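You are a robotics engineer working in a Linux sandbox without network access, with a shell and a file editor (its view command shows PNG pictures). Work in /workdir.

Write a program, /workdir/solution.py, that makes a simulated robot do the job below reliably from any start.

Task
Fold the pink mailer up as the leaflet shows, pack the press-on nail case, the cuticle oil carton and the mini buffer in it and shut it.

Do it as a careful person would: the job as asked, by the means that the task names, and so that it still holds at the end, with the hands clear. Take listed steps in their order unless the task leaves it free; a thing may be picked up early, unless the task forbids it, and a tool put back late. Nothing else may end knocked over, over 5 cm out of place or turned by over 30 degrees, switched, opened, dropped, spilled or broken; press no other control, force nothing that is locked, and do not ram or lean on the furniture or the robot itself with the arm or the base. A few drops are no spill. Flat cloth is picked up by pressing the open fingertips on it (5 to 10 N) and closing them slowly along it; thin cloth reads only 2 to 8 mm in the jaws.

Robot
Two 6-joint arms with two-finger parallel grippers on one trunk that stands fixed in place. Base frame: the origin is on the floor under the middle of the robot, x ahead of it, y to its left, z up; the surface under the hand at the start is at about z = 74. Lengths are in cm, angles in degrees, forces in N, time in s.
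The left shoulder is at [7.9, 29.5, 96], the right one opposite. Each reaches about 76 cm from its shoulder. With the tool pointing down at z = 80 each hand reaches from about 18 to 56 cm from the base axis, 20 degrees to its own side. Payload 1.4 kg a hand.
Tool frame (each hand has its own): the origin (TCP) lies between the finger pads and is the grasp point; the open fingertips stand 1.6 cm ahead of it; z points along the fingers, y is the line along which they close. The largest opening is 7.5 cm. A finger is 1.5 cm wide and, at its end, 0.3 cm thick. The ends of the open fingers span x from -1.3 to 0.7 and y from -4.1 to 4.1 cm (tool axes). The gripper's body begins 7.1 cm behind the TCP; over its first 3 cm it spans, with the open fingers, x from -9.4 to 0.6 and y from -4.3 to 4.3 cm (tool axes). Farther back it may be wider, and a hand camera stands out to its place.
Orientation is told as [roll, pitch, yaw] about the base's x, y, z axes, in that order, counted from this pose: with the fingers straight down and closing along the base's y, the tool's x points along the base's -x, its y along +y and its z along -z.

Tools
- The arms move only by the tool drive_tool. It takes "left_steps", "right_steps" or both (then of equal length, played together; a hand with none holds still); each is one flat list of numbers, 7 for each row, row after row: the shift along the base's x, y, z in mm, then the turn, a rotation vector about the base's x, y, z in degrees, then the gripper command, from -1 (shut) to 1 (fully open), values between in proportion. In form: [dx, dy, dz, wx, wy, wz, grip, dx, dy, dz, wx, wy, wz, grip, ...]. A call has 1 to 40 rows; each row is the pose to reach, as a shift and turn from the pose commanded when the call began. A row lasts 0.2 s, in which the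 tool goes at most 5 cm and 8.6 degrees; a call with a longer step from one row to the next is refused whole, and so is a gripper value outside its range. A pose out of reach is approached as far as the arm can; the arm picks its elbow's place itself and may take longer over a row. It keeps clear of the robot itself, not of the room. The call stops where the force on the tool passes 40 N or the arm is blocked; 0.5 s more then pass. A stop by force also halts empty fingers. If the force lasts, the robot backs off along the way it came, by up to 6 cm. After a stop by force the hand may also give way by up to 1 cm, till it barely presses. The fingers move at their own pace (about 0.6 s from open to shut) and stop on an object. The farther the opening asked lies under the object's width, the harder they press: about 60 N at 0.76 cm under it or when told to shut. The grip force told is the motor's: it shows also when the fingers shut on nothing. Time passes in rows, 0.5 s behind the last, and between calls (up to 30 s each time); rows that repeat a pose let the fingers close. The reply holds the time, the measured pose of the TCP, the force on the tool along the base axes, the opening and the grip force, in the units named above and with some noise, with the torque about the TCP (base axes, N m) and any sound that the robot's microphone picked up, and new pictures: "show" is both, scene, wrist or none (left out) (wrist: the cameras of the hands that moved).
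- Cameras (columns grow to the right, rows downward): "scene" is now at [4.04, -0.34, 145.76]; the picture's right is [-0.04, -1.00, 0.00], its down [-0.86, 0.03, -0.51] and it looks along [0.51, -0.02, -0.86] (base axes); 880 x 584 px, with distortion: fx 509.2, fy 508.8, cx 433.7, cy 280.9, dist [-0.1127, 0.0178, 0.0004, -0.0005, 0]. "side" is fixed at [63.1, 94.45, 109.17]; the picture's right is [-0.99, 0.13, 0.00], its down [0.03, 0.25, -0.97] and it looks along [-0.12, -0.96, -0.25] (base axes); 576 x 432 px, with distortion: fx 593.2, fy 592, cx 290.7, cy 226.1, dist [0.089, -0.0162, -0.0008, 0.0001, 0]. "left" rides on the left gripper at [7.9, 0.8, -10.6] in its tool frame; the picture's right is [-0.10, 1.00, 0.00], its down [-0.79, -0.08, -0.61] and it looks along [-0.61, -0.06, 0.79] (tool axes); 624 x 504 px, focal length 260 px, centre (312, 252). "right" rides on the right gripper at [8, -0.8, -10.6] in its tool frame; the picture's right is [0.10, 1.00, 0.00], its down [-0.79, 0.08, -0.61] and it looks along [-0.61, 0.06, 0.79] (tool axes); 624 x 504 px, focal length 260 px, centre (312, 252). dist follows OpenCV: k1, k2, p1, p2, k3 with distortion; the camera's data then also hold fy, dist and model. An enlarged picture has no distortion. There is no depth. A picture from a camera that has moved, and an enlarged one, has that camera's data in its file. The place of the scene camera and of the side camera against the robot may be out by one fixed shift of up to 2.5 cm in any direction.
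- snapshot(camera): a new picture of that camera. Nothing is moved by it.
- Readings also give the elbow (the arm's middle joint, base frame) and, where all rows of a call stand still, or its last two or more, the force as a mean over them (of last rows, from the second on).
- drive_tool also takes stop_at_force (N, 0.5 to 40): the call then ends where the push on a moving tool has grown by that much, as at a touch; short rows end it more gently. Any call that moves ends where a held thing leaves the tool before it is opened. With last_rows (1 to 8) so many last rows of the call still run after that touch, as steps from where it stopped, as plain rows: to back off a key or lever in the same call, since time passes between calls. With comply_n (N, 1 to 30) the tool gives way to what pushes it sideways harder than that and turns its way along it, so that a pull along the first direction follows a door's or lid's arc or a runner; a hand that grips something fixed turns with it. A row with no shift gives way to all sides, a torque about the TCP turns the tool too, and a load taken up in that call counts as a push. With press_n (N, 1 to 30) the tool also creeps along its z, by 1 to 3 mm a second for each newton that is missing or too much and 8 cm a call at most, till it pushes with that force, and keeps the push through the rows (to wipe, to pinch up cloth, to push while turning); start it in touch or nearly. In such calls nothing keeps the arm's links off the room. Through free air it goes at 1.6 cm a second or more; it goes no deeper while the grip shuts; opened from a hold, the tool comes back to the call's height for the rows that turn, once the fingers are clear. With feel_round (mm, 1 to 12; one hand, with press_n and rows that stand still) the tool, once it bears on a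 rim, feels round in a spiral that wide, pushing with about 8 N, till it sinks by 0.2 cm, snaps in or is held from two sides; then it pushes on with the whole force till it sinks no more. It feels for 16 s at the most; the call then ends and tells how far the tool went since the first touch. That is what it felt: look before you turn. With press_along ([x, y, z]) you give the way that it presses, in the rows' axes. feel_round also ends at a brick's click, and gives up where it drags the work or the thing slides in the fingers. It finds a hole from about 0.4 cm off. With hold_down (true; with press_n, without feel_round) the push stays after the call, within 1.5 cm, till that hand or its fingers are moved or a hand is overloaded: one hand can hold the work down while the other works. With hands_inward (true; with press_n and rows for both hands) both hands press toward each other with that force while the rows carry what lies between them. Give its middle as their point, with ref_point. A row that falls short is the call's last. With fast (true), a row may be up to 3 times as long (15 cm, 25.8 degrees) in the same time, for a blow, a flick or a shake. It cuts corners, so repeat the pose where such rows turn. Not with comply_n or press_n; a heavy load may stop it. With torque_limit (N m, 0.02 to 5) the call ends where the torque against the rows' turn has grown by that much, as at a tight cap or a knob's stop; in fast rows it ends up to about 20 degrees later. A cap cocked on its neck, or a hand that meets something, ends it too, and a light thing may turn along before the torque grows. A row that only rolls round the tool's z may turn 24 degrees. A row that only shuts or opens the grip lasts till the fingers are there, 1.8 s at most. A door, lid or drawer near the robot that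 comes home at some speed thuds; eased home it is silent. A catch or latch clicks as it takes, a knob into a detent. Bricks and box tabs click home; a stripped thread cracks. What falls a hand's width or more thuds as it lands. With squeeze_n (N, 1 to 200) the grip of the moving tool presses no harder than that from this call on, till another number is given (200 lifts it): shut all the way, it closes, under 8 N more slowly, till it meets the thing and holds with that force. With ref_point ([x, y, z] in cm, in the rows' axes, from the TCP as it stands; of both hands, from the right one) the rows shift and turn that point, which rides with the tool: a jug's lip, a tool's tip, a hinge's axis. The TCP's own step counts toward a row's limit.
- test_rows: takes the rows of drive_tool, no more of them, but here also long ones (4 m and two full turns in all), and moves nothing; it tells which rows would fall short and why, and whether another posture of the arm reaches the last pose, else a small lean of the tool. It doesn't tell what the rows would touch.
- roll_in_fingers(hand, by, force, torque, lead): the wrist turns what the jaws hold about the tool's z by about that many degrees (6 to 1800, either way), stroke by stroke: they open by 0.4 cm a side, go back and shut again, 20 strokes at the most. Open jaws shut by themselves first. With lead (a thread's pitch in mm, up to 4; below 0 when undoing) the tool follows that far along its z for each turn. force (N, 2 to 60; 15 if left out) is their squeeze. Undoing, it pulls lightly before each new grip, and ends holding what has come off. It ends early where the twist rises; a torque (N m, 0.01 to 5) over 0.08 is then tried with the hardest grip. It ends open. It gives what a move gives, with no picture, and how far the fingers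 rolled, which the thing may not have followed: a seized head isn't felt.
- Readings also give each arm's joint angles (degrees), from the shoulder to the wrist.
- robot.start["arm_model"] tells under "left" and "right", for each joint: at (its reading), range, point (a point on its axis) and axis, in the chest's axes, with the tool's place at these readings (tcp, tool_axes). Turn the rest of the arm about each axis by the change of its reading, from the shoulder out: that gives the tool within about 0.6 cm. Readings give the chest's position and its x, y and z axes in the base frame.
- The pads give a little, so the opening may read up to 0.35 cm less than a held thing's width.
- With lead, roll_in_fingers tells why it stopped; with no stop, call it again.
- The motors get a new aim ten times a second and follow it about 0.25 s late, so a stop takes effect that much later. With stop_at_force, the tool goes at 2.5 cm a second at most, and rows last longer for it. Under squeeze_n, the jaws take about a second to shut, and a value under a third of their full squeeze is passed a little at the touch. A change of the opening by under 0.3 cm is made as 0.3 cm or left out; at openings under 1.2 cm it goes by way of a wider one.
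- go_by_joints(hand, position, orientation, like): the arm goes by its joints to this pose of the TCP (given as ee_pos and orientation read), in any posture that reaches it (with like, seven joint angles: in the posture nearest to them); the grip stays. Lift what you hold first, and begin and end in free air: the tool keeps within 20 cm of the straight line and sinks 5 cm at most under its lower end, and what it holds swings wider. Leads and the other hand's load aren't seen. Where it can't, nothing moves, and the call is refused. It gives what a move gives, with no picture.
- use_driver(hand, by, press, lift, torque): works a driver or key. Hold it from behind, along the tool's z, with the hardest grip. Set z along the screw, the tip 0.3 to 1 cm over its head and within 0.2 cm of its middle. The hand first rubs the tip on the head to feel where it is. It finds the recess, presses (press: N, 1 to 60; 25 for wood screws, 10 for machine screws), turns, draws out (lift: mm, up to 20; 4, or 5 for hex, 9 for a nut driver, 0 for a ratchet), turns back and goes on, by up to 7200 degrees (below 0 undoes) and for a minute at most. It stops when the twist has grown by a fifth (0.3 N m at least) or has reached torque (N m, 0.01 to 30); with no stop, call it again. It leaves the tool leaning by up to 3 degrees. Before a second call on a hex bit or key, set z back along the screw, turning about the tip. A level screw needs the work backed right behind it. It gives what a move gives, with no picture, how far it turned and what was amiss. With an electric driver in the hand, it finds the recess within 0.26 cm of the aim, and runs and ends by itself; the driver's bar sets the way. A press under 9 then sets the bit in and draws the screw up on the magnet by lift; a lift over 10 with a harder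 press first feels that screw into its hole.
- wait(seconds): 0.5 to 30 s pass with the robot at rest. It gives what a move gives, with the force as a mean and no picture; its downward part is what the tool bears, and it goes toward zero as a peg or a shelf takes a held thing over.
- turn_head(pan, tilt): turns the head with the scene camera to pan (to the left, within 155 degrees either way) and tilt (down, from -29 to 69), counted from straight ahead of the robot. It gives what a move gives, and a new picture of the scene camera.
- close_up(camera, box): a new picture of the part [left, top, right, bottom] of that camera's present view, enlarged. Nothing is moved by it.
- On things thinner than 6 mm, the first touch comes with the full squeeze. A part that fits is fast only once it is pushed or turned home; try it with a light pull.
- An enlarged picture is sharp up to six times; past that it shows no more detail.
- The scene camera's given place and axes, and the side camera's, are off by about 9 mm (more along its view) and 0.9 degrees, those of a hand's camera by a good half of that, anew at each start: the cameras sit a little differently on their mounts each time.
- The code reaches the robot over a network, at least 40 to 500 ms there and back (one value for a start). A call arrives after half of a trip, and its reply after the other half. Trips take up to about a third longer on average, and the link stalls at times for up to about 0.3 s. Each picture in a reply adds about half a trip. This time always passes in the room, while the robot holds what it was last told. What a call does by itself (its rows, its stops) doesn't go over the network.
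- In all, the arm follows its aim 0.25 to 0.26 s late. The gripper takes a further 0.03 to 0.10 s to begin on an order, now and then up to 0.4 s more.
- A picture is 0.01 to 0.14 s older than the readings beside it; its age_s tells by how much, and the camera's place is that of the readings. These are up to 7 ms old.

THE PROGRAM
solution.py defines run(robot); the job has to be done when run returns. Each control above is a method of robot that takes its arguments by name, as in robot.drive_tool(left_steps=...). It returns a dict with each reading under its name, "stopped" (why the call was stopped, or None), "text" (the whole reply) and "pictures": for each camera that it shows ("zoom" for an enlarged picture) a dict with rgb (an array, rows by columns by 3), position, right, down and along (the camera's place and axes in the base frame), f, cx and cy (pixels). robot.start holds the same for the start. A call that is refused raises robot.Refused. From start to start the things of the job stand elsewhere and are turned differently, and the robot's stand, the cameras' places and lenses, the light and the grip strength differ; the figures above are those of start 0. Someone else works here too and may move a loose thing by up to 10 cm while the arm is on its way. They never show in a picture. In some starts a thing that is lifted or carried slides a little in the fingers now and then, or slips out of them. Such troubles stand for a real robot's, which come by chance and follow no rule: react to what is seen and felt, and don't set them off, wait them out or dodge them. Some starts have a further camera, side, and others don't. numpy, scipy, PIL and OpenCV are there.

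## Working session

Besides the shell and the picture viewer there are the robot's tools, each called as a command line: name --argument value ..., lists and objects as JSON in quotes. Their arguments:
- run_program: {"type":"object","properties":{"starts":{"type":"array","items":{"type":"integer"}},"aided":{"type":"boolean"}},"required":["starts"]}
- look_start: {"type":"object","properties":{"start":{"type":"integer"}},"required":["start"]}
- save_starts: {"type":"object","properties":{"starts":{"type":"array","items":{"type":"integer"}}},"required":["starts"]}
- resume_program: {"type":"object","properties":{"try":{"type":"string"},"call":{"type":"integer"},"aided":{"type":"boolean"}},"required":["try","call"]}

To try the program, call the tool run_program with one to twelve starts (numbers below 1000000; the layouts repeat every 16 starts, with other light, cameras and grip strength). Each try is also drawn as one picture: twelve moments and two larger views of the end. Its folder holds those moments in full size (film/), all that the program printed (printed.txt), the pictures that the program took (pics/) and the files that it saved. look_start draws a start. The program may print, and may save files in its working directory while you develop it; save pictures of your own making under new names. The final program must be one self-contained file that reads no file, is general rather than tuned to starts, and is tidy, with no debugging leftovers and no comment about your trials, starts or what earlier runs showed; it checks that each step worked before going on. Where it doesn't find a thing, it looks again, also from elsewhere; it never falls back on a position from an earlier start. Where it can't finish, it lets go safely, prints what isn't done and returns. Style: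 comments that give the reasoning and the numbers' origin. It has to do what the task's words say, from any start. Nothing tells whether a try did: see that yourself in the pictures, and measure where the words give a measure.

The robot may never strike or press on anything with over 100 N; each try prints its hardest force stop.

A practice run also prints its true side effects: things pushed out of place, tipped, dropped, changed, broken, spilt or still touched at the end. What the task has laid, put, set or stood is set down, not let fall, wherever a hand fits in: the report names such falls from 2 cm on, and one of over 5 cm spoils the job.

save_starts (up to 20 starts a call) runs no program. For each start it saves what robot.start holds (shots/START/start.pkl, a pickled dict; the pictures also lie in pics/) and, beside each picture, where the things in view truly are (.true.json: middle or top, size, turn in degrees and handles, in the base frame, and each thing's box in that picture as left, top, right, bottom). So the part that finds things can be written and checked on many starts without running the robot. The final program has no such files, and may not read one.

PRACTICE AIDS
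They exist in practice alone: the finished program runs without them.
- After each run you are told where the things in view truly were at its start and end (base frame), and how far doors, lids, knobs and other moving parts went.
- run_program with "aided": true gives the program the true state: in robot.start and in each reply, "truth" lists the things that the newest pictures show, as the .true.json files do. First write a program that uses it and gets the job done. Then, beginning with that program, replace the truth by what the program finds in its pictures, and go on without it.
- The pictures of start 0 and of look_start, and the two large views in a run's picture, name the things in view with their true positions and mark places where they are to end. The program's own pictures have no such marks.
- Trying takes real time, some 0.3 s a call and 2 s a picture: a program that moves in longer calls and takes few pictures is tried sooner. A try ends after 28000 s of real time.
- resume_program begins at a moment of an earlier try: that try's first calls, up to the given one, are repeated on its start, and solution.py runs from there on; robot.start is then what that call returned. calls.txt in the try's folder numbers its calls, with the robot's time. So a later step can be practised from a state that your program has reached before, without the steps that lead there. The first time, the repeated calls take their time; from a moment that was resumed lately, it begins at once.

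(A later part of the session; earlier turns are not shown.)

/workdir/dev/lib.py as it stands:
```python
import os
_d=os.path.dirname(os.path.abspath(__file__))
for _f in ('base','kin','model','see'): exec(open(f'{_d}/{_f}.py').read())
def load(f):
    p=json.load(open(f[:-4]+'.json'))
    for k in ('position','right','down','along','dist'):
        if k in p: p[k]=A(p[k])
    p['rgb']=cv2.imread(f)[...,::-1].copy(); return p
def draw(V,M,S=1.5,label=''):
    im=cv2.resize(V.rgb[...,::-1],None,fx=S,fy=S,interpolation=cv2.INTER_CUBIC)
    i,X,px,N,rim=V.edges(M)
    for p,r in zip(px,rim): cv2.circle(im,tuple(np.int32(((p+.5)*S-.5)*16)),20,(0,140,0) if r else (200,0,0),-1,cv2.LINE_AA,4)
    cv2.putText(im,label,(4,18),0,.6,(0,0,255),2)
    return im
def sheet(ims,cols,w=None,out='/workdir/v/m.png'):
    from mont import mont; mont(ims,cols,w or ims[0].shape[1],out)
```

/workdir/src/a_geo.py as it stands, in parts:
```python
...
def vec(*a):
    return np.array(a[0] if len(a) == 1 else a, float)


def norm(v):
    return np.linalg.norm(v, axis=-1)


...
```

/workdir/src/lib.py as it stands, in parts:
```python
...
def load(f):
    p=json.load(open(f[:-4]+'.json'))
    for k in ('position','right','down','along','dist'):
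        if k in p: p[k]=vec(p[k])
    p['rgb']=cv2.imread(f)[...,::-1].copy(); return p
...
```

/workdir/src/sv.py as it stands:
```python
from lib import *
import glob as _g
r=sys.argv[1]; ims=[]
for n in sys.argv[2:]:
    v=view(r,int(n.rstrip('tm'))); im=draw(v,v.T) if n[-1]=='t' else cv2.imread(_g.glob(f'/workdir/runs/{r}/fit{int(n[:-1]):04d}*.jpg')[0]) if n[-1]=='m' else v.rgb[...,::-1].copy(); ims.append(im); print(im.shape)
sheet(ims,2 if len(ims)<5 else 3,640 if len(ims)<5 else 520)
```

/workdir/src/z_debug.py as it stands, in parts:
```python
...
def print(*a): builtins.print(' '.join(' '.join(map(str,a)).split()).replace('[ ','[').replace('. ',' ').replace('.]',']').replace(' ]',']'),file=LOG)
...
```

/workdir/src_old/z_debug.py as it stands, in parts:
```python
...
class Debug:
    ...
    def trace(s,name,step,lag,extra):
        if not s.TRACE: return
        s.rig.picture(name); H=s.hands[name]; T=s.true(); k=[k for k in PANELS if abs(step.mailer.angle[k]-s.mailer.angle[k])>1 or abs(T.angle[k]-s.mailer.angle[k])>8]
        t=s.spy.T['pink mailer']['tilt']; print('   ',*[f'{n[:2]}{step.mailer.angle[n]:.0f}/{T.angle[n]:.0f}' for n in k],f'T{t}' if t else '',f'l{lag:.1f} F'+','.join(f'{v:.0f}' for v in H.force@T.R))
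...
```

```bash
cd /workdir/runs; tr_() { awk -v a=$2 -v b=$3 '$1>=a&&$1<=b' $1/trace.txt | cut -c1-130; echo; }; tr_ 111_start0 141 157; tr_ 111_start0 182 195; tr_ 111_start7 176 183; tr_ 111_start7 210 218;  tr_ 111_start2 161 176; tr_ 111_start3 184 199; tr_ 111_start3 233 246
```

```text
141 r tip[-0.1 15.7 9.2] lag[0.1 0.1 0.1] [-0 0 -0] push[0 0 0] F[-7 3 0] o0.0
142 r tip[-0 16.7 3.3] lag[0 0.4 -0] [0 0 -0] push[0 0 0] F[7 -6 1] o0.0
143 r tip[-0 17.2 3.3] lag[0.1 0.2 -0] [0 -0 -0] push[0 0 0] F[6 -6 2] o0.0
144 l tip[-3.5 -8.4 2.9] lag[-0 0.4 0.2] [1 0 -0] push[0 0 0] F[0 -4 4] o7.5
145 l tip[-3.8 -7.7 3.4] lag[0.2 0 -0] [0 -0 -0] push[0 0 0] F[1 -3 3] o7.5
146 l tip[-3.5 -8.1 3.1] lag[0.1 0.1 0.1] [0 -0 -0] push[0 0 0] F[-1 0 3] o7.5
147 r tip[0.2 15.8 8.4] lag[-0.2 -0 0.8] [0 1 0] push[0 0 0] F[-1 0 -4] o0.0
148 r tip[3 2.6 4.3] lag[-0 -0.1 0.2] [-0 0 0] push[0 0 0] F[-7 3 -2] o0.0
149 r tip[3.7 2.3 1.2] lag[-0.7 0.2 0.3] [0 2 0] push[0 0 0] F[0 1 2] o0.0
150 r tip[3.7 2.5 0.4] lag[-0.6 0 0.1] [-0 1 0] push[0 0 -6] F[2 0 13] o0.0
151 r tip[3.8 2.5 0.1] lag[-0.8 -0 0.4] [-1 1 0] push[0 0 -17] F[3 1 25] o0.0
151 r tip[3.8 2.5 0.1] lag[-0.8 -0 0.4] [-1 1 0] push[0 0 -17] F[3 1 25] o0.0
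152 r tip[3.8 2.5 0.1] lag[-0.8 0 0.4] [-1 1 0] push[0 -2 -17] F[5 2 26] o0.0
153 l tip[-3.7 -8.1 3] lag[0.1 0.1 0.1] [0 -0 -0] push[0 0 0] F[1 -2 -3] o7.5
154 l tip[-3.7 -8.2 3.1] lag[0.2 -0.8 -0.7] [-2 -1 0] push[0 7 -0] F[1 -1 3] o7.5
155 l tip[-3.6 -8.2 3] lag[0.1 -0.7 -0.3] [-2 -1 0] push[1 7 1] F[2 -6 -5] o6.63
156 l tip[-3.7 -8.2 3.1] lag[0.2 -0.7 -0.4] [-2 -1 0] push[1 7 3] F[1 -6 -9] o6.65
157 l tip[-3.7 -8.1 3.2] lag[0.2 -0.8 -0.6] [-2 -1 0] push[1 8 5] F[0 -8 -8] o6.65

182 r tip[3.8 2.5 0.1] lag[-0.7 -0 0.4] [-0 1 0] push[0 0 -17] F[1 1 24] o0.0
182 r tip[3.8 2.5 0.1] lag[-0.7 -0 0.4] [-0 1 0] push[0 0 -17] F[1 1 24] o0.0
183 r tip[3.8 2.5 0.1] lag[-0.7 0 0.4] [-0 1 0] push[0 -2 -17] F[2 4 24] o0.0
184 l tip[-3.6 -8.5 2.7] lag[0.1 0.4 0.4] [2 0 -1] push[0 0 0] F[0 0 -1] o7.5
185 l tip[-3.7 -8.5 2.8] lag[0.2 -0.5 -0.4] [-1 -1 -0] push[-0 7 -0] F[1 -1 3] o7.5
186 l tip[-3.5 -8.8 2.4] lag[0.1 0.1 0.5] [-0 -1 0] push[0 7 0] F[1 -7 -9] o5.54
187 l tip[-3.7 -8.5 3] lag[0.2 0 0.2] [-0 -1 0] push[0 5 3] F[-0 -5 -8] o4.38
188 l tip[-3.5 -7.3 3.6] lag[0 -0.5 0.4] [-1 -2 1] push[3 11 -3] F[-1 -5 -7] o3.51
189 l tip[-3.5 -6 4.4] lag[0 -0.6 0.2] [-2 -1 1] push[1 6 0] F[1 -9 -2] o3.51
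190 l tip[-4.1 -4.2 5.1] lag[0.2 -0.7 -0.2] [-2 -1 0] push[-0 6 2] F[1 -11 -1] o3.51
191 l tip[-4.1 -2.7 5.1] lag[0.1 -0.2 -0.4] [-1 -0 -0] push[0 5 -1] F[1 -12 1] o3.51
192 l tip[-4 -1.4 4.7] lag[-0 -0 -0.2] [-0 0 -0] push[1 4 -3] F[1 -11 3] o3.49
193 l tip[-3.9 -0.2 3.8] lag[-0.1 -0.2 -0.1] [-0 0 -0] push[1 3 -4] F[3 -9 4] o3.48
194 l tip[-3.9 -0 3.6] lag[-0.1 0 -0.4] [-0 0 -0] push[0 3 -5] F[1 -9 9] o3.48
195 l tip[-3.9 0.1 3.4] lag[-0.1 -0.1 -0.2] [0 0 -0] push[1 4 -7] F[2 -9 9] o3.49

176 r tip[-2.9 2.3 0.8] lag[-0.1 0.2 -0.4] [0 0 0] push[0 0 -6] F[1 1 12] o0.0
177 r tip[-2.8 2.3 0.6] lag[-0.2 0.2 -0.2] [0 0 0] push[0 0 -17] F[-1 2 22] o0.0
177 r tip[-2.8 2.3 0.6] lag[-0.2 0.2 -0.2] [0 0 0] push[0 0 -17] F[-1 2 22] o0.0
178 r tip[-2.9 2.2 0.5] lag[-0.1 0.3 -0.2] [0 0 -0] push[0 -2 -17] F[-0 2 22] o0.0
179 l tip[3.7 -8 3] lag[-0.1 -0 0.1] [0 -0 0] push[0 0 0] F[-0 -3 2] o7.51
180 l tip[3.9 -8 3.2] lag[-0.4 -1.1 -0.7] [-2 0 1] push[-0 7 -0] F[1 -1 2] o7.51
181 l tip[3.9 -8.1 3.2] lag[-0.4 -0.9 -0.8] [-2 -0 1] push[5 -5 11] F[-1 3 -4] o7.51
182 l tip[4 -8 3.2] lag[-0.4 -1 -0.6] [-2 0 1] push[-0 7 2] F[4 -11 -2] o7.24
183 l tip[4 -8 3.2] lag[-0.5 -1 -0.7] [-2 -0 1] push[-0 7 4] F[3 -12 -3] o7.24

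210 r tip[-2.8 2.3 0.6] lag[-0.2 0.2 -0.3] [0 0 -0] push[0 0 -17] F[1 1 22] o0.0
210 r tip[-2.8 2.3 0.6] lag[-0.2 0.2 -0.3] [0 0 -0] push[0 0 -17] F[1 1 22] o0.0
211 r tip[-2.8 2.1 0.6] lag[-0.2 0.4 -0.3] [0 0 -0] push[0 -2 -17] F[1 3 22] o0.0
212 l tip[3.5 -7.6 3.2] lag[0 -0.4 -0] [-1 -0 0] push[0 0 0] F[-2 6 -4] o7.51
213 l tip[3.8 -7.6 3.3] lag[-0.3 -1.4 -0.8] [-3 -0 1] push[0 7 -0] F[-1 0 0] o7.51
214 l tip[3.8 -7.8 3.3] lag[-0.3 -1.2 -0.9] [-3 -0 1] push[5 -6 12] F[-1 5 -6] o7.51
215 l tip[3.9 -8.5 3.5] lag[-0.4 -0.5 -1.1] [-3 -1 1] push[10 -17 24] F[-2 5 -10] o7.51
216 l tip[4 -9.7 2.6] lag[-0.5 2 1.5] [5 1 0] push[-5 13 -8] F[3 -17 0] o3.56
217 l tip[4 -9.6 2.2] lag[-0.5 1.9 1.8] [5 2 1] push[-7 18 -11] F[4 -18 2] o3.58
218 l tip[3.7 -8.2 2.7] lag[-0.2 0.5 1.3] [2 2 1] push[-9 23 -15] F[4 -15 1] o3.56

161 r tip[3.7 2.2 0.2] lag[-0.7 0.3 0.2] [0 1 1] push[0 0 -17] F[1 0 24] o0.0
161 r tip[3.7 2.2 0.2] lag[-0.7 0.3 0.2] [0 1 1] push[0 0 -17] F[1 0 24] o0.0
162 r tip[3.7 2.2 0.2] lag[-0.7 0.3 0.3] [0 1 1] push[-0 -2 -17] F[3 3 23] o0.0
163 l tip[-3.6 -8.3 2.9] lag[0.1 0.3 0.2] [1 1 -0] push[0 0 0] F[-0 -5 4] o7.45
164 l tip[-3.7 -8.2 3] lag[0.2 -0.8 -0.6] [-2 0 -0] push[0 7 -0] F[-0 -2 3] o7.48
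165 l tip[-3.8 -8.3 2.8] lag[0.3 -0.6 -0.2] [-1 0 -1] push[-0 6 1] F[-0 -6 -10] o6.73
166 l tip[-3.9 -8.2 3.1] lag[0.4 -0.6 -0.4] [-1 0 -1] push[-0 6 4] F[-0 -5 -9] o6.36
167 l tip[-3.8 -8 3.6] lag[0.3 -0.8 -0.8] [-2 0 -1] push[-0 6 6] F[-1 -6 -8] o6.36
168 l tip[-3.6 -6.3 4.2] lag[0 -0.9 0.1] [-2 -1 -1] push[5 13 -7] F[-1 -9 -3] o3.54
169 l tip[-3.6 -5.5 4.1] lag[-0.2 -0.1 0.7] [-1 -1 0] push[2 9 -3] F[0 -13 -1] o3.54
170 l tip[-3.8 -4.7 4.2] lag[-0.2 0.4 0.6] [0 -1 0] push[2 9 -2] F[1 -16 -0] o3.54
171 l tip[-3.9 -3.9 4.3] lag[-0.1 0.4 0.5] [1 -1 0] push[2 8 -2] F[2 -16 1] o3.54
172 l tip[-3.8 -2.7 4.1] lag[-0.2 0.2 0.5] [-0 -1 0] push[2 9 -4] F[-1 -16 2] o3.54
173 l tip[-3.8 -1.8 3.6] lag[-0.2 0.6 0.7] [1 -1 0] push[1 9 -4] F[0 -16 3] o3.54
174 l tip[-3.7 -1.6 3.4] lag[-0.3 1 0.4] [2 -1 0] push[2 9 -8] F[0 -18 10] o3.54
175 l tip[-3.6 -1.3 3] lag[-0.4 1.2 0.2] [3 -1 0] push[4 14 -15] F[-2 -20 18] o3.54
176 l tip[-3.6 -1.2 2.9] lag[-0.5 1.1 0.3] [3 -1 0] push[4 16 -17] F[-4 -18 19] o3.54

184 l tip[-3.9 -11.1 2.3] lag[0.4 1.3 0.1] [1 -0 -1] push[0 0 0] F[-4 -7 14] o7.45
185 r tip[-0.1 17.3 7.8] lag[0.2 -0.8 0.3] [-1 1 0] push[0 0 0] F[3 -8 0] o0.0
186 r tip[-0.1 18.1 2.5] lag[0.1 -0.7 -0.5] [-1 -0 -0] push[0 0 0] F[5 -9 4] o0.0
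187 r tip[-0.3 18 1.9] lag[0.3 -1.3 -0.3] [-2 -1 -0] push[0 0 0] F[-3 9 1] o0.0
188 r tip[-0.2 17.6 1.9] lag[0.4 -1.6 -0.2] [-2 -1 0] push[0 0 0] F[-4 9 1] o0.0
189 l tip[-3.8 -10.5 2.2] lag[0.3 2.6 0.3] [4 1 1] push[0 0 0] F[-7 -17 15] o7.49
190 r tip[0.5 16.7 7] lag[-0.5 -0.3 1.1] [1 1 0] push[0 0 0] F[0 0 -3] o0.0
191 r tip[3.5 3 4] lag[-0.5 -0.5 0.6] [0 1 0] push[0 0 0] F[-2 5 -2] o0.0
192 r tip[3.9 2.3 0.8] lag[-0.8 0.2 0.8] [2 1 0] push[0 0 0] F[1 1 2] o0.0
193 r tip[3.7 2.4 0.3] lag[-0.7 0.1 0.3] [1 1 0] push[0 0 -6] F[3 -1 14] o0.0
194 r tip[3.8 2.4 0.2] lag[-0.8 0.1 0.4] [2 1 1] push[0 0 -17] F[5 -1 27] o0.0
194 r tip[3.8 2.4 0.2] lag[-0.8 0.1 0.4] [2 1 1] push[0 0 -17] F[5 -1 27] o0.0
195 r tip[3.9 2.2 0.1] lag[-0.9 0.3 0.5] [2 1 1] push[0 -2 -17] F[5 1 27] o0.0
196 l tip[-3.8 -10.5 2.2] lag[0.3 2.5 0.3] [4 1 1] push[0 0 0] F[-9 -15 16] o7.45
197 l tip[-4 -10.2 2.5] lag[0.6 1.1 -0.5] [1 2 -0] push[-0 7 -0] F[-3 -4 6] o7.49
198 l tip[-3.3 -4.8 6.6] lag[-0.2 -3.3 -3.4] [-11 3 -2] push[1 7 -2] F[0 -4 -1] o3.5
199 l tip[-3 -4.2 5.6] lag[-0.7 -1.3 -1] [-6 2 -0] push[1 1 0] F[-1 -8 1] o3.5

233 r tip[3.7 2.4 0.2] lag[-0.7 0 0.3] [2 1 1] push[0 0 -17] F[4 -1 26] o0.0
233 r tip[3.7 2.4 0.2] lag[-0.7 0 0.3] [2 1 1] push[0 0 -17] F[4 -1 26] o0.0
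234 r tip[3.9 2.2 -0] lag[-0.8 0.2 0.6] [2 1 1] push[0 -2 -17] F[4 0 26] o0.0
235 l tip[-3.7 -8.3 3] lag[0.1 0.4 0.2] [-2 0 -1] push[0 0 0] F[-0 0 3] o7.49
236 l tip[-4 -8.1 3.1] lag[0.5 -0.9 -0.6] [-3 1 -2] push[0 7 -0] F[-1 -2 3] o7.49
237 l tip[-4.1 -8.1 3.2] lag[0.6 -0.8 -0.5] [-4 1 -2] push[0 7 1] F[-1 -4 -7] o6.92
238 l tip[-3.9 -7.5 3.8] lag[0.4 -1.4 -1.1] [-5 1 -2] push[1 8 1] F[-1 -5 -7] o6.92
239 l tip[-3.1 -6.1 4.5] lag[-0.3 -0.8 -0] [-5 0 -1] push[3 8 -3] F[-1 -9 1] o3.53
240 l tip[-3.4 -5.9 5.2] lag[-0.4 0.6 -0.3] [-2 0 1] push[1 4 1] F[-1 -13 2] o3.53
241 l tip[-4 -4.6 5.4] lag[0 -0 -0.5] [-3 0 1] push[1 7 -1] F[-3 -18 3] o3.57
242 l tip[-4.5 -4.3 3.4] lag[0.5 0.9 1.3] [-1 -1 0] push[2 8 -4] F[-2 -15 3] o3.57
243 l tip[-4.4 -3.3 3.5] lag[0.4 0.6 1.2] [-2 -1 0] push[2 9 -4] F[-2 -17 3] o3.57
244 l tip[-4.4 -3.5 2.7] lag[0.4 1.5 1.8] [0 -1 0] push[2 8 -4] F[-4 -18 3] o3.57
245 l tip[-4.4 -3.3 2.7] lag[0.3 1.4 1.8] [0 -1 0] push[3 11 -5] F[-4 -22 3] o3.57
```

```bash
cd /workdir/runs; cat > ../src/tr <<'E'
#!/bin/bash
awk -v a=$2 -v b=$3 '$1>=a&&$1<=b' /workdir/runs/$1/trace.txt | cut -c1-${W:-140}; echo
E
chmod +x ../src/tr; cd ../src; ./tr 111_start13 104 126;  ./tr 111_start3 128 143; W=170 ./lg 111_start10 99 262;  W=170 ./lg 111_start9 3 45
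```

```text
105 l tip[-0.2 -2.4 1.4] lag[0.2 0.4 0] [1 0 -0] push[0 0 0] F[-1 -0 2] o0.0
106 l tip[-0.2 -2.6 0.5] lag[0.2 0.6 0] [1 -0 -1] push[0 0 -6] F[-3 2 12] o0.0
107 l tip[0.1 -3 -0] lag[-0.1 1 0.5] [2 0 -1] push[0 0 -22] F[-1 -1 27] o0.0
107 l tip[0.1 -3 -0] lag[-0.1 1 0.5] [2 0 -1] push[0 0 -22] F[-1 -1 27] o0.0
108 r tip[8.9 16.3 6.5] lag[-0.2 0.1 0.1] [-0 0 0] push[0 0 0] F[2 0 3] o3.5
110 r tip[9.2 14.8 1.2] lag[-0.4 0.2 0.2] [0 1 0] push[0 0 0] F[1 1 1] o3.5
111 r tip[8.3 15.3 1.4] lag[0.1 -0.1 0.1] [-0 -0 0] push[0 0 0] F[3 -2 2] o3.5
112 r tip[9 14.9 1.2] lag[-0.2 0.1 0.2] [0 0 0] push[0 0 0] F[-4 2 -3] o3.5
113 r tip[9.1 14.8 1.2] lag[-0.3 0.1 0.2] [0 0 0] push[0 0 0] F[-4 1 1] o0.22
114 l tip[-0.1 -2.8 0.1] lag[0.1 0.7 0.4] [2 0 -1] push[0 4 -21] F[-1 -3 25] o0.0
115 r tip[9.1 14.6 2.5] lag[-0.2 -0.1 0.3] [-0 0 0] push[-0 -2 5] F[-4 5 -8] o0.22
116 r tip[9 14.3 3.8] lag[-0.1 -0.3 0.2] [-1 1 0] push[0 -3 8] F[-4 7 -9] o0.22
117 r tip[9 14 5] lag[-0.1 -0.6 0.2] [-2 1 1] push[0 -5 9] F[-3 8 -8] o0.22
118 r tip[9 13.5 5.9] lag[-0.1 -0.8 0.1] [-2 0 1] push[-1 -8 7] F[-3 11 -6] o0.22
119 r tip[9.1 12.5 6.7] lag[-0.2 -0.4 -0.1] [-2 0 -0] push[-1 -11 8] F[-2 12 -6] o0.22
120 r tip[9.1 11.2 7.2] lag[-0.2 -0.4 0.2] [-1 0 -0] push[-3 -15 -1] F[0 15 -0] o0.22
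121 r tip[9 10.3 7.9] lag[-0.1 -0.5 -0.1] [-2 -0 -1] push[-3 -16 -2] F[-2 17 3] o0.22
122 r tip[9 9.7 8] lag[-0.1 -1.1 0] [-4 -0 -0] push[-6 -20 -13] F[0 20 12] o0.22
123 r tip[9 9 8.2] lag[-0.1 -1 -0.1] [-4 -0 -1] push[-7 -23 -16] F[4 22 16] o0.22
124 r tip[9 8.3 8.4] lag[-0.1 -0.9 -0.3] [-4 -1 -2] push[-7 -25 -18] F[4 24 20] o0.22
125 r tip[9.1 9.1 7.8] lag[0 0 0] [-0 -0 -0] push[0 0 0] F[-1 2 1] o0.22
126 r tip[9.1 9.2 7.8] lag[-0 -0.1 -0] [-0 -0 -0] push[0 0 0] F[-0 1 1] o0.22

128 r tip[8.4 14.9 1.4] lag[0 0.1 -0.1] [0 0 -0] push[0 0 0] F[-1 -1 3] o3.5
129 r tip[8.6 15.2 1.3] lag[-0.2 -0.1 -0] [-0 1 -0] push[0 0 0] F[-2 2 6] o0.23
130 l tip[-0 -2.8 -0.3] lag[0 0.7 0.7] [1 -1 1] push[-0 4 -21] F[-1 -10 28] o0.0
131 r tip[8.6 15.1 2] lag[0.1 -0.2 0.7] [-1 0 1] push[-0 -2 4] F[-5 9 -6] o0.19
132 r tip[8.6 14.9 3.3] lag[0.2 -0.2 0.3] [-1 0 1] push[0 -3 9] F[-5 10 -8] o0.19
133 r tip[8.6 14.4 4.6] lag[0.3 -0.3 -0] [-1 0 1] push[0 -5 10] F[-6 11 -9] o0.23
134 r tip[8.5 13.5 5.9] lag[0.5 -0.1 -0.1] [-1 1 1] push[0 -7 9] F[-4 11 -8] o0.19
135 r tip[8.5 11.6 6.7] lag[0.4 0.6 0.2] [1 -0 1] push[1 -9 8] F[-4 11 -9] o0.19
136 r tip[8.7 9.2 7.1] lag[0.2 1.3 0.6] [3 -1 1] push[1 -10 6] F[-4 12 -7] o0.19
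137 r tip[8.9 7.2 7.2] lag[0 0.5 1.1] [1 -0 1] push[2 -9 3] F[-5 13 -8] o0.23
138 r tip[9.3 5.8 7.3] lag[-0.3 -0.3 0.5] [-1 0 2] push[3 -10 5] F[-4 13 -7] o0.23
139 r tip[9.4 5 7.1] lag[-0.5 -0.7 0] [-1 0 3] push[4 -11 9] F[-4 14 -7] o0.23
140 r tip[9.9 3.7 6.3] lag[-0.9 -0.3 0.2] [-1 1 4] push[3 -12 8] F[-2 15 -8] o0.23
141 r tip[9.8 3.6 6.3] lag[-0.8 -0.3 0.1] [-1 1 4] push[2 -14 10] F[-2 16 -9] o0.23
143 r tip[8.5 10.5 7.6] lag[-0.2 -0.7 0.5] [1 -2 -1] push[0 0 0] F[10 0 -2] o0.23

99 measure l 0.6 wingL~94/93 {wingL=93}
== 99 raise the back wall 454s
103 look r 0.5 wingR~91/91 
106 grip wingR 0.21
112 stock {x=33.4 y=-13.8 yaw=-174}
114 look r 0.2 wingR~92/91 
118 grip wingR 0.21
124 stock {y=-14.5}
126 look r 0.3 wingR~92/91 
130 grip wingR 0.21
136 stock {x=34.3}
138 look r 0.2 wingR~93/91 
142 grip wingR 0.21
148 stock 
148 PLAN z_fold 1.2 r| l
155 look r 0.2 wingR~94/91 
159 grip wingR 0.21
160-172 follow back 140/140 lid -116/-115 wingR 80/79 [4.8 6.2 7] {back=140 lid=-115 bearR=-10 wingR=79}
181 stock back~68/67 lid~-67/-66 {back=67 lid=-66 bearR=-1 wingR=91}
== 181 raise the front wall 1130s
183 look r 0.3 wingR~92/91 
186 grip wingR 0.21
192 stock {back=62 lid=-60 x=37.0 yaw=-165}
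194 look r 0.4 wingR~92/91 
198 grip wingR 0.21
204 stock {lid=-57}
206 look r 0.6 wingR~92/91 
209 grip wingR 0.21
215 stock 
217 look r 0.2 wingR~93/91 
220 grip wingR 0.21
226 stock 
226 PLAN sweep_over 0.3 l| r
228 look r 0.1 back~62/60 lid~-58/-56 
243-257 follow front 150/142 [4.4 -12 11] {front=142 lid=-60 fearR=-16 fearL=-16}
262 measure l 0.8 front~81/79 fearR~0/-3 fearL~-15/-3 {front=79 fearR=-3 fearL=-3}
== 262 turn the ears in 1711s
3 stock {x=48.3 y=-21.2 yaw=-88}
== 3 bend the wings 15s
13 stock {x=37.1 y=-18.8 yaw=-81}
13 PLAN flip_up 2.5 r| l
29 measure r 0.3 wingR~20/21 {wingR=21}
Trying to bend the wings: the hands have no room.
45 stock wingR~17/21 wingL~-8/0 
== 45 bend the wings 225s
```

```bash
cd /workdir/src; ls ../runs/111_start13/ | grep -E "view01[0-4]" | tr '\n' ' '; grep -E "^(9[0-9]|1[0-4][0-9]) " ../runs/111_start13/log.txt | cut -c1-150 | head -14; python3 sv.py 111_start13 109t 109m 149t; cp ../v/m.png ../v/a.png; python3 sv.py 111_start10 3m 111m 147m 225m
```

```text
view0101h.pkl view0102h.pkl view0104l.pkl view0109r.pkl view0140h.pkl view0141h.pkl view0143l.pkl view0149r.pkl 92 look r by0.9 [-0.4 -1 0][-1 3 2] wingR~88/89 d[-0 -0.6]-0
96 grip wingR 0.22
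102 stock d[0.1 -0.2]-1 {x=38.0 yaw=-165}
102 PLAN z_fold 2.0 r [9.9 15] z[-0.2 0.2 -1] x[0 -1 -0.2] | l [0 -2] z[0 0.4 -0.9] x[0.5 -0.8 -0.3]
104 look l by0.7 [0.5 0.4 0][1 2 3] d[0.1 -0.2]-1
109 look r by0.3 [-0.3 0.2 0.1][1 -0 1] wingR~89/89 d[0.1 -0.2]-1
113 grip wingR 0.22
141 stock back~19/18 lid~0/-1 wingR~82/81 d[0.1 -0.2]-0 {back=18 wingR=81}
141 PLAN z_fold 2.5 r [9.9 15] z[-0.2 -0.1 -1] x[-0.1 1 -0.1] | l [0 -2] z[0 0.5 -0.8] x[0.9 -0.4 -0.3]
143 look l by0.6 [0.5 0.2 -0.2][1 2 3] d[0.1 -0.2]-0
149 look r by0.4 [0.2 0.2 -0.1][-1 3 2] wingR~82/81 d[0.1 -0.2]-0
(504, 624, 3)
(504, 624, 3)
(504, 624, 3)
(584, 880, 3)Traceback (most recent call last):
  File "/workdir/src/sv.py", line 5, in <module>
    v=view(r,int(n.rstrip('tm'))); im=draw(v,v.T) if n[-1]=='t' else cv2.imread(_g.glob(f'/workdir/runs/{r}/fit{int(n[:-1]):04d}*.jpg')[0]) if n[-1]=='m' else v.rgb[...,::-1].copy(); ims.append(im); print(im.shape)
                                                                                ~~~~~~~~~~~~~~~~~~~~~~~~~~~~~~~~~~~~~~~~~~~~~~~~~~~~~~~^^^
IndexError: list index out of range
```

View /workdir/v/a.png

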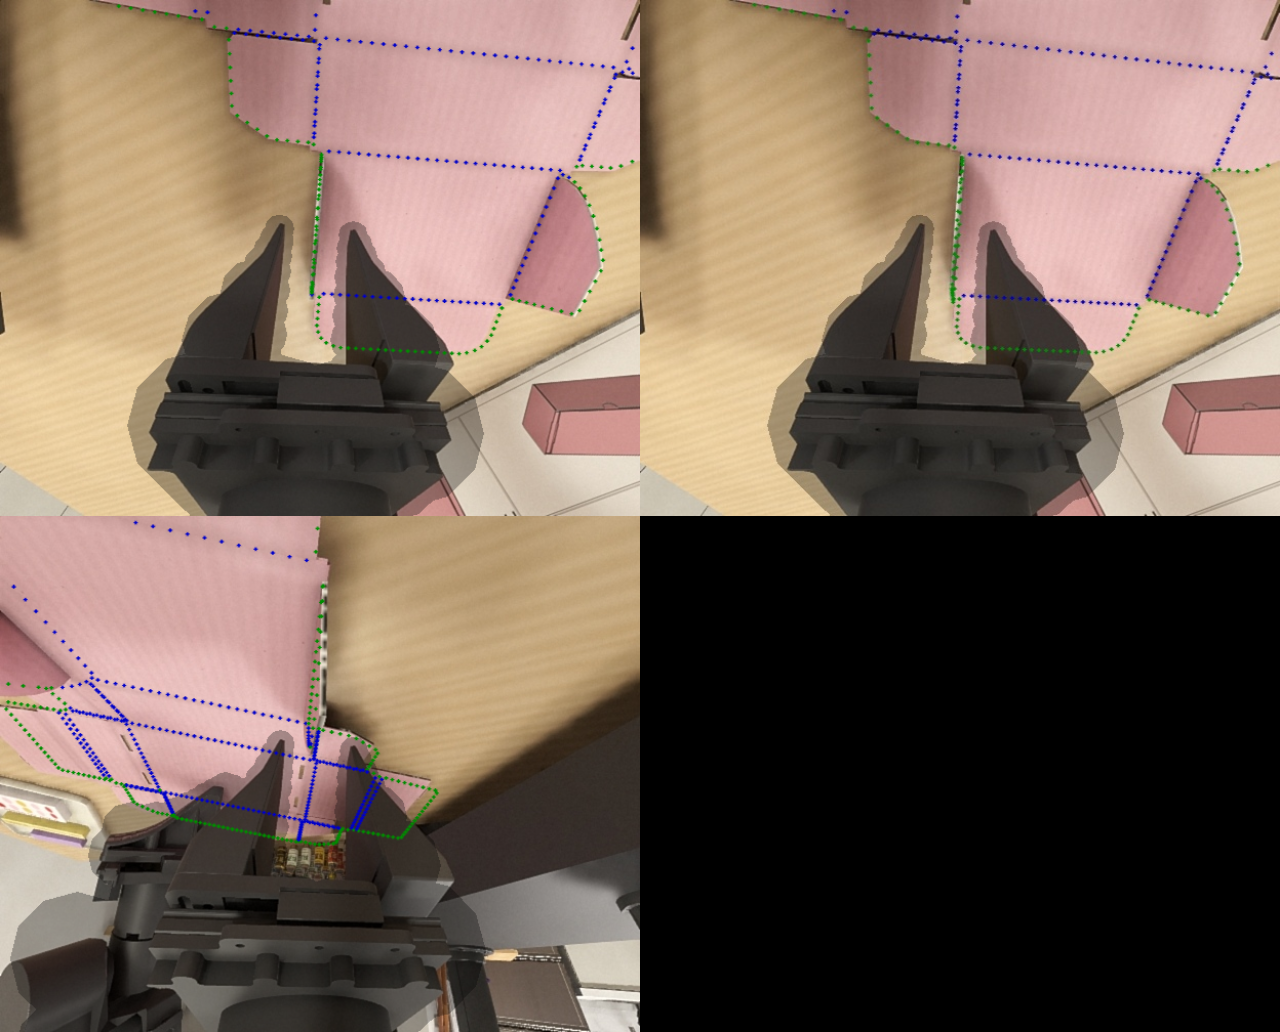

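View /workdir/v/m.png

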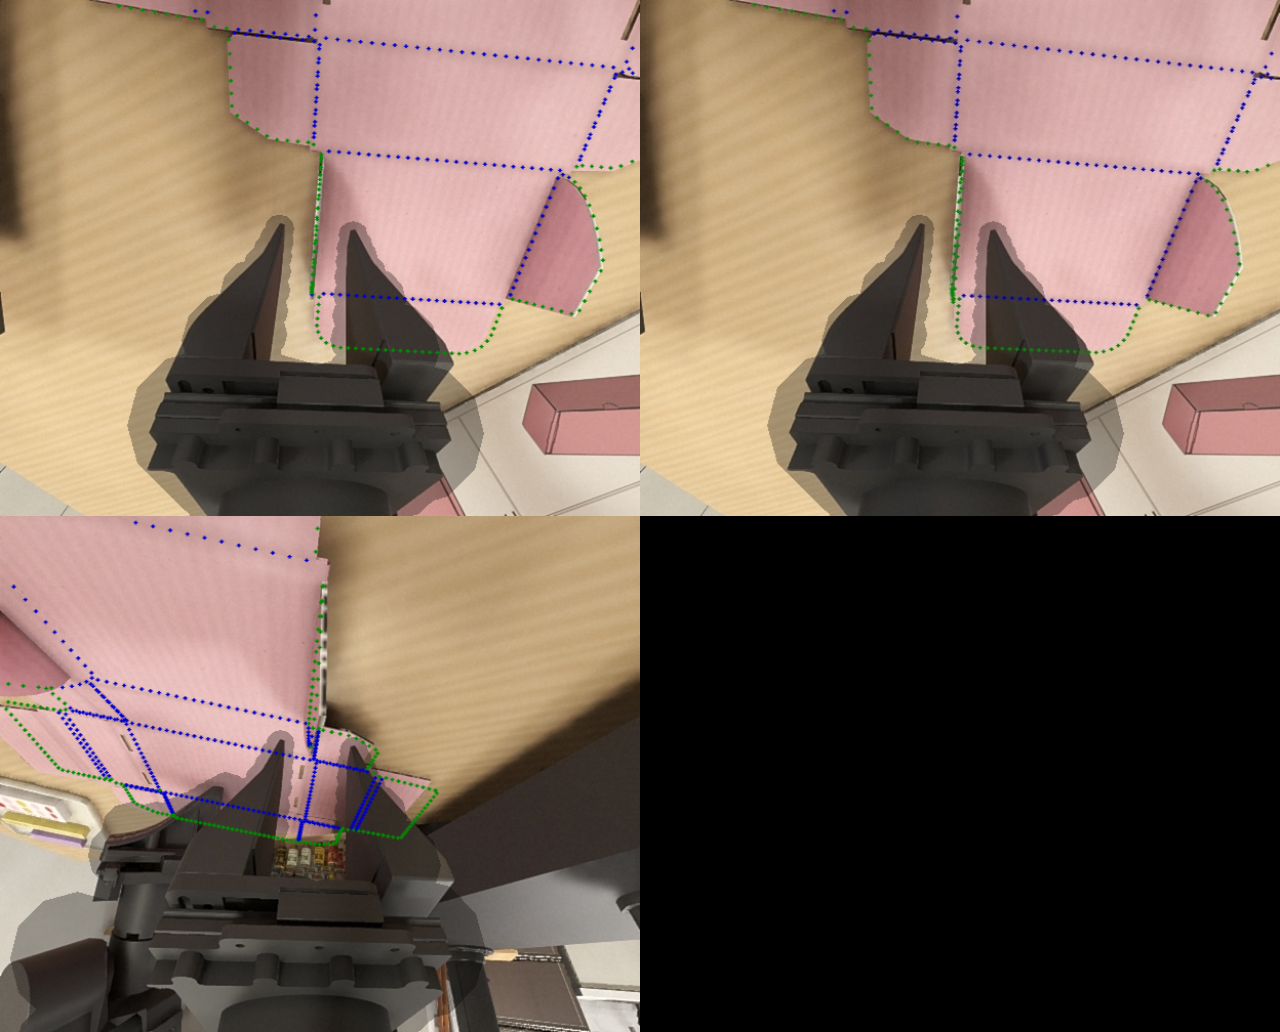

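```bash
cd /workdir/src; cat > t.py <<'E'
from lib import *
import glob
for run in ('111_start10','111_start5'):
    last=None
    for f in sorted(glob.glob(f'/workdir/runs/{run}/view*.pkl')):
        T=pickle.load(open(f,'rb'))['T']; t=[v for k,v in T.items() if 'tray' in k][0]; m=T['pink mailer']
        c=vec(*t['centre'][:2],t['yaw'])
        if last is None or norm(c-last)>.4: print(run,f[-9:-4],c,m['centre'][:2],m['yaw'])
        last=c
E
python3 t.py; W=150 ./lg 111_start10 0 49; W=150 ./lg 111_start5 0 86; ls ../runs/111_start10/view0[0-2]*h.pkl | sed 's/.*view//' | tr '\n' ' '
```

```text
== 0 find the mailer 0s
3 stock {x=25.9 y=-19.2 yaw=-151}
== 3 bend the wings 12s
5 look r 2.1 
13 stock {x=29.5 y=-10.9 yaw=-135}
13 PLAN flip_up 2.5 r| l
29 measure r 0.2 wingR~19/23 {wingR=23 yaw=-131}
29 PLAN sweep_over 2.5 r| l
31 look r 0.1 wingR~23/23 
35-44 follow wingR 168/172 [6.3 -1.9 4.5] {wingR=172}
49 measure r 0.5 wingR~96/91 {wingR=91}
== 49 bend the wings 270s
== 0 find the mailer 0s
3 stock {x=30.6 y=-13.9 yaw=-106}
== 3 bend the wings 12s
13 stock {x=28.4 y=-15.3 yaw=-102}
23 stock {y=-12.6}
34 stock {x=26.5 y=-11.5}
34 PLAN flip_up 1.8 l| r
50 measure l 0.3 wingL~16/16 {wingL=16}
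50 PLAN sweep_over 2.5 l| r
52 look l 0.1 wingL~17/16 
57-63 follow wingL 85/104 [-8.4 -11.9 -0.1] {lid=2 wingL=104}
68 measure l 0.2 wingL~52/50 {lid=0 wingL=50}
== 68 bend the wings 398s
68 PLAN sweep_over 2.5 l| r
70 look l 0.3 wingL~52/50 
74-81 follow wingL 168/172 [-6.6 -7.2 4.3] {wingL=172}
86 measure l 0.1 wingL~92/92 {wingL=92}
== 86 bend the wings 481s
0003h.pkl 0012h.pkl 0013h.pkl 0028h.pkl 0048h.pkl 0062h.pkl 0063h.pkl 0078h.pkl 0098h.pkl 0111h.pkl 0112h.pkl 0123h.pkl 0124h.pkl 0135h.pkl 0136h.pkl 0147h.pkl 0148h.pkl 0180h.pkl 0181h.pkl 0191h.pkl 0192h.pkl 0203h.pkl 0204h.pkl 0214h.pkl 0215h.pkl 0225h.pkl 0226h.pkl 0261h.pkl 0275h.pkl 0276h.pkl 0297h.pkl Traceback (most recent call last):
  File "/workdir/src/t.py", line 6, in <module>
    T=pickle.load(open(f,'rb'))['T']; t=[v for k,v in T.items() if 'tray' in k][0]; m=T['pink mailer']
                                        ~~~~~~~~~~~~~~~~~~~~~~~~~~~~~~~~~~~~~~~^^^
IndexError: list index out of range
```

```bash
cd /workdir/src; sed -i "s/T=pickle.load(open(f,'rb'))\['T'\]; t=\[v for k,v in T.items() if 'tray' in k\]\[0\]; m=T\['pink mailer'\]/T=pickle.load(open(f,'rb'))['T']; t=([v for k,v in T.items() if 'tray' in k]+[T.get(CASE)])[0]; m=T['pink mailer']/" t.py; python3 t.py; python3 sv.py 111_start10 3m 63m 112m 226m; cat f_find.py
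```

```text
111_start10 0003h [  57.7    4.3 -153. ] [25.9, -19.2] -151.0
111_start10 0070l [  55.     9.7 -153. ] [26.3, -11.0] -99.0
111_start10 0399l [ 51.8  15.7 177. ] [34.4, -11.9] -84.0
111_start5 0003h [ 59.9  16.3 -45. ] [30.6, -13.9] -106.0
111_start5 0049h [ 55.7  12.1 -45. ] [26.6, -11.5] -104.0
(584, 880, 3)
(580, 880, 3)
(580, 880, 3)
(580, 880, 3)
# ---------------------------------------------------------------- finding things on the table

class Map:
    """A level square seen from above; rows run along x and columns along y."""

    def __init__(self, middle, half, cell):
        self.middle, self.cell, self.n = middle, cell, int(half / cell)

    def of(self, view, image):
        """What an image holds at each cell; 0 where that is out of sight."""
        k, cam = np.arange(-self.n, self.n + 1) * self.cell, view.camera
        P = self.middle + np.stack(np.broadcast_arrays(k[:, None], k, 0), -1).reshape(-1, 3)
        px = np.where((unit(P - cam['position']) @ cam['along'])[:, None] > 0.5, project(cam, P), -9)
        return cv2.remap(np.float32(image * (1 - view.blind)), np.float32(px).reshape(len(k), len(k), 2), None, cv2.INTER_LINEAR)

    def cells(self, P):
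        return ((P - self.middle) / self.cell + self.n)[..., :2]

    def read(self, image, P):
        return image[tuple(np.moveaxis(np.clip(np.rint(self.cells(P)), 0, 2 * self.n).astype(int), -1, 0))]

    def shadow(self, view, shapes):
        """The cells that convex shapes hide from a camera."""
        eye, mask = view.camera['position'], np.zeros((2 * self.n + 1,) * 2, np.uint8)
        for P in shapes:
            cells = self.cells(eye + (P - eye) * (self.middle[2] - eye[2]) / (P[:, 2:] - eye[2]))
            cv2.fillConvexPoly(mask, cv2.convexHull(np.int32(16 * cells[:, ::-1])), 1, shift=4)
        return mask


def disc(radius):
    return cv2.getStructuringElement(cv2.MORPH_ELLIPSE, (2 * radius + 1,) * 2)


def match(view, votes, thing, radius, yaws, cell):
    """Slide and turn a thing until its shapes cover votes of 1 with votes of -1 around. Gives it and a score up to 1."""
    middle = np.r_[thing.centre[:2], np.median(np.concatenate(thing.shapes())[:, 2])]
    size = 1.3 * norm(np.concatenate(thing.shapes()) - middle).max() + 6 * cell
    small, large, best = Map(middle, size, cell), Map(middle, size + radius, cell), (-np.inf, thing)
    ground = large.of(view, np.clip(votes, -1, 1))
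    for yaw in yaws:
        inside = small.shadow(view, thing.moved(thing.centre, yaw).shapes())
        ring = cv2.dilate(inside, disc(3)) - inside
        kernel = cv2.GaussianBlur(np.float32(inside / inside.sum() - ring / ring.sum()) / 2, (0, 0), 0.7)
        _, score, _, at = cv2.minMaxLoc(cv2.matchTemplate(ground, kernel, cv2.TM_CCORR))
        if score > best[0]:
            best = score, thing.moved(middle[:2] + (vec(at[::-1]) - large.n + small.n) * cell, yaw)
    return best[::-1]


def wood_colour(view):
    """Pinkness and yellowness of the table, the most yellow large thing before the robot. Other colours count from these."""
    pink, yellow, seen = (Map(vec(52, 0, TABLE), 33, 1).of(view, image) for image in (view.pink, view.yellow, 1))
    order = np.argsort((2 * pink - yellow)[seen > .99])
    return [np.median(image[seen > .99][order[len(order) // 20:len(order) // 3]]) for image in (pink, yellow)]


TRAY, CASE, CARTON, BUFFER = 'order tray', 'press-on nail case', 'cuticle oil carton', 'mini buffer'
SIZES = {TRAY: vec(16, 21, 1.2), CASE: vec(8.5, 5.2, 1.6), CARTON: vec(11, 1.8, 1.7), BUFFER: vec(7.5, 2.4, 1.6)}
TRAY_FLOOR = 0.4
# The case is as white as the tray, so it is found by the red and yellow nails on its label: middle and half width of each.
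NAILS = [(a, b, width) for a, width in ((-3.25, .54), (0, .47), (3.25, .35)) for b in (1.42, -0.64)]


def votes_for(name, pink, yellow):
    """Above 0 where the colour, counted from the table's, is a thing's. Each limit lies half way to the nearest other colour."""
    if name == TRAY:
        return np.minimum(np.maximum(2 * pink - yellow - .2, -pink - .1), 2 * (.17 - pink)) / .1
    if name == CASE:
        return np.maximum(np.minimum(pink - .45, yellow - .1), np.minimum(-pink - .2, yellow - .3)) / .1
    if name == CARTON:
        return np.minimum(-pink - .11, .45 - yellow) / .06
    if name == BUFFER:
        return np.minimum(pink - .2, -yellow - .29) / .07
    return np.minimum(pink - .14, .6 - pink) / .04


class Thing:
    """The tray or one of the goods; centre is the middle of its underside."""

    def __init__(self, name, centre, yaw):
        self.name, self.size, self.centre, self.yaw, self.R = name, SIZES[name], centre, yaw, rot(UP, yaw)

    def moved(self, centre, yaw):
        return Thing(self.name, np.r_[centre, self.centre[len(centre):]], yaw)

    def at(self, shares):
        return self.centre + (vec(shares) * self.size) @ self.R.T

    def corners(self):
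        return self.at(list(product((-.5, .5), (-.5, .5), (0, 1))))

    def shapes(self):
        if self.name != CASE:
            return [self.corners()]
        k = np.arange(0, 360, 30)
        return [self.at(np.stack([a + width * cos(k), b + 0.88 * sin(k), self.size[2] + 0 * k], 1) / self.size) for a, b, width in NAILS]

    def underside(self):
        return self.at(list(product(np.linspace(-.5, .5, 7), np.linspace(-.5, .5, 7 if self.name == TRAY else 2), (0,))))

    def gap(self, X):
        return box_gap((X - self.centre) @ self.R, self.size * (-.5, -.5, -9), self.size * (.5, .5, 1))


def find(view, wood, thing, radius, turn=180):
    """Search for the mailer or a thing near where it is believed to be: first roughly, then closely."""
    votes = votes_for(thing.name, view.pink - wood[0], view.yellow - wood[1])
    cell = 0.25 if thing.name in (CASE, CARTON, BUFFER) else 0.8
    thing, _ = match(view, votes, thing, radius, thing.yaw + np.arange(-turn, turn, 6), cell)
    return match(view, votes, thing, 1 + radius / 5, thing.yaw + np.arange(-6, 7), 0.4 * cell)


class Table:
    """The table's edge and its free part. One picture tells no height, so all behind that part counts as 30 cm tall."""

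    def __init__(self, view, wood, mailer, tray):
        self.map = Map(vec(55, -5, TABLE), 65, 0.5)
        pink, yellow, light = (self.map.of(view, cv2.GaussianBlur(image, (0, 0), 1.2)) for image in (view.pink, view.yellow, view.light))
        seen, grey = self.map.of(view, 1) > .99, 2 * (pink - wood[0]) - (yellow - wood[1])
        # Glare and shade change the wood's colour gradually; the floor and all that stands on the table begin with a step.
        step = sum(k * cv2.morphologyEx(image, cv2.MORPH_GRADIENT, disc(1)) for k, image in ((1.5, yellow), (1, light)))
        even = seen & (step < 0.075 + 1.5 * np.median(step[seen & (grey < .06)]))
        n, patches = cv2.connectedComponents(cv2.erode(np.uint8(even), disc(2)))
        wooden = cv2.dilate(np.uint8(np.isin(patches, [k for k in range(1, n) if np.percentile(grey[patches == k], 25) < 0.15])), disc(3))
        work = cv2.dilate(self.map.shadow(view, mailer.shapes() + tray.shapes()), disc(1))
        # An edge of the table is a line that has nearly all the wood on one side and runs along it for 18 cm.
        border, cells = self.outline(wooden | work)[:, 0, ::-1], np.moveaxis(np.indices(seen.shape), 0, -1)
        in_sight = cv2.erode(np.uint8(seen & (work == 0)), disc(4))[tuple(border.T)]
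        self.inside = np.full(seen.shape, 30.0)
        for normal in arm_plane(np.arange(0, 360, 0.5))[0][:, :2]:
            offset = np.percentile(border @ normal, 98)
            if in_sight[abs(offset - border @ normal) < 1.5].sum() * self.map.cell > 18:
                self.inside = np.minimum(self.inside, (offset + 1 - cells @ normal) * self.map.cell)
        glare = seen & (grey < np.where(light > np.percentile(light[wooden > 0], 15), 0.32, 0.1)) & (self.inside > 0)
        free = cv2.fillPoly(0 * work, [self.outline(wooden | work | glare)], 1)
        behind = cv2.morphologyEx((np.maximum.accumulate(free) - free) * seen, cv2.MORPH_OPEN, disc(8))
        self.free = self.map.cell * np.subtract(*(cv2.distanceTransform(m, cv2.DIST_L2, 5).clip(0, 999) for m in (1 - behind, behind)))

    @staticmethod
    def outline(mask):
        mask = cv2.morphologyEx(cv2.morphologyEx(mask, cv2.MORPH_CLOSE, disc(3)), cv2.MORPH_OPEN, disc(3))
        return max(cv2.findContours(mask, cv2.RETR_EXTERNAL, cv2.CHAIN_APPROX_NONE)[0], key=cv2.contourArea)

    def gap(self, X):
        """Beyond the edge a finger would find nothing to stand on, so that is out of bounds too."""
        height = X[..., 2] - TABLE
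        return np.minimum(np.maximum(self.map.read(self.free, X), height - 30), np.maximum(self.map.read(self.inside, X), 3 * height - 2))
```

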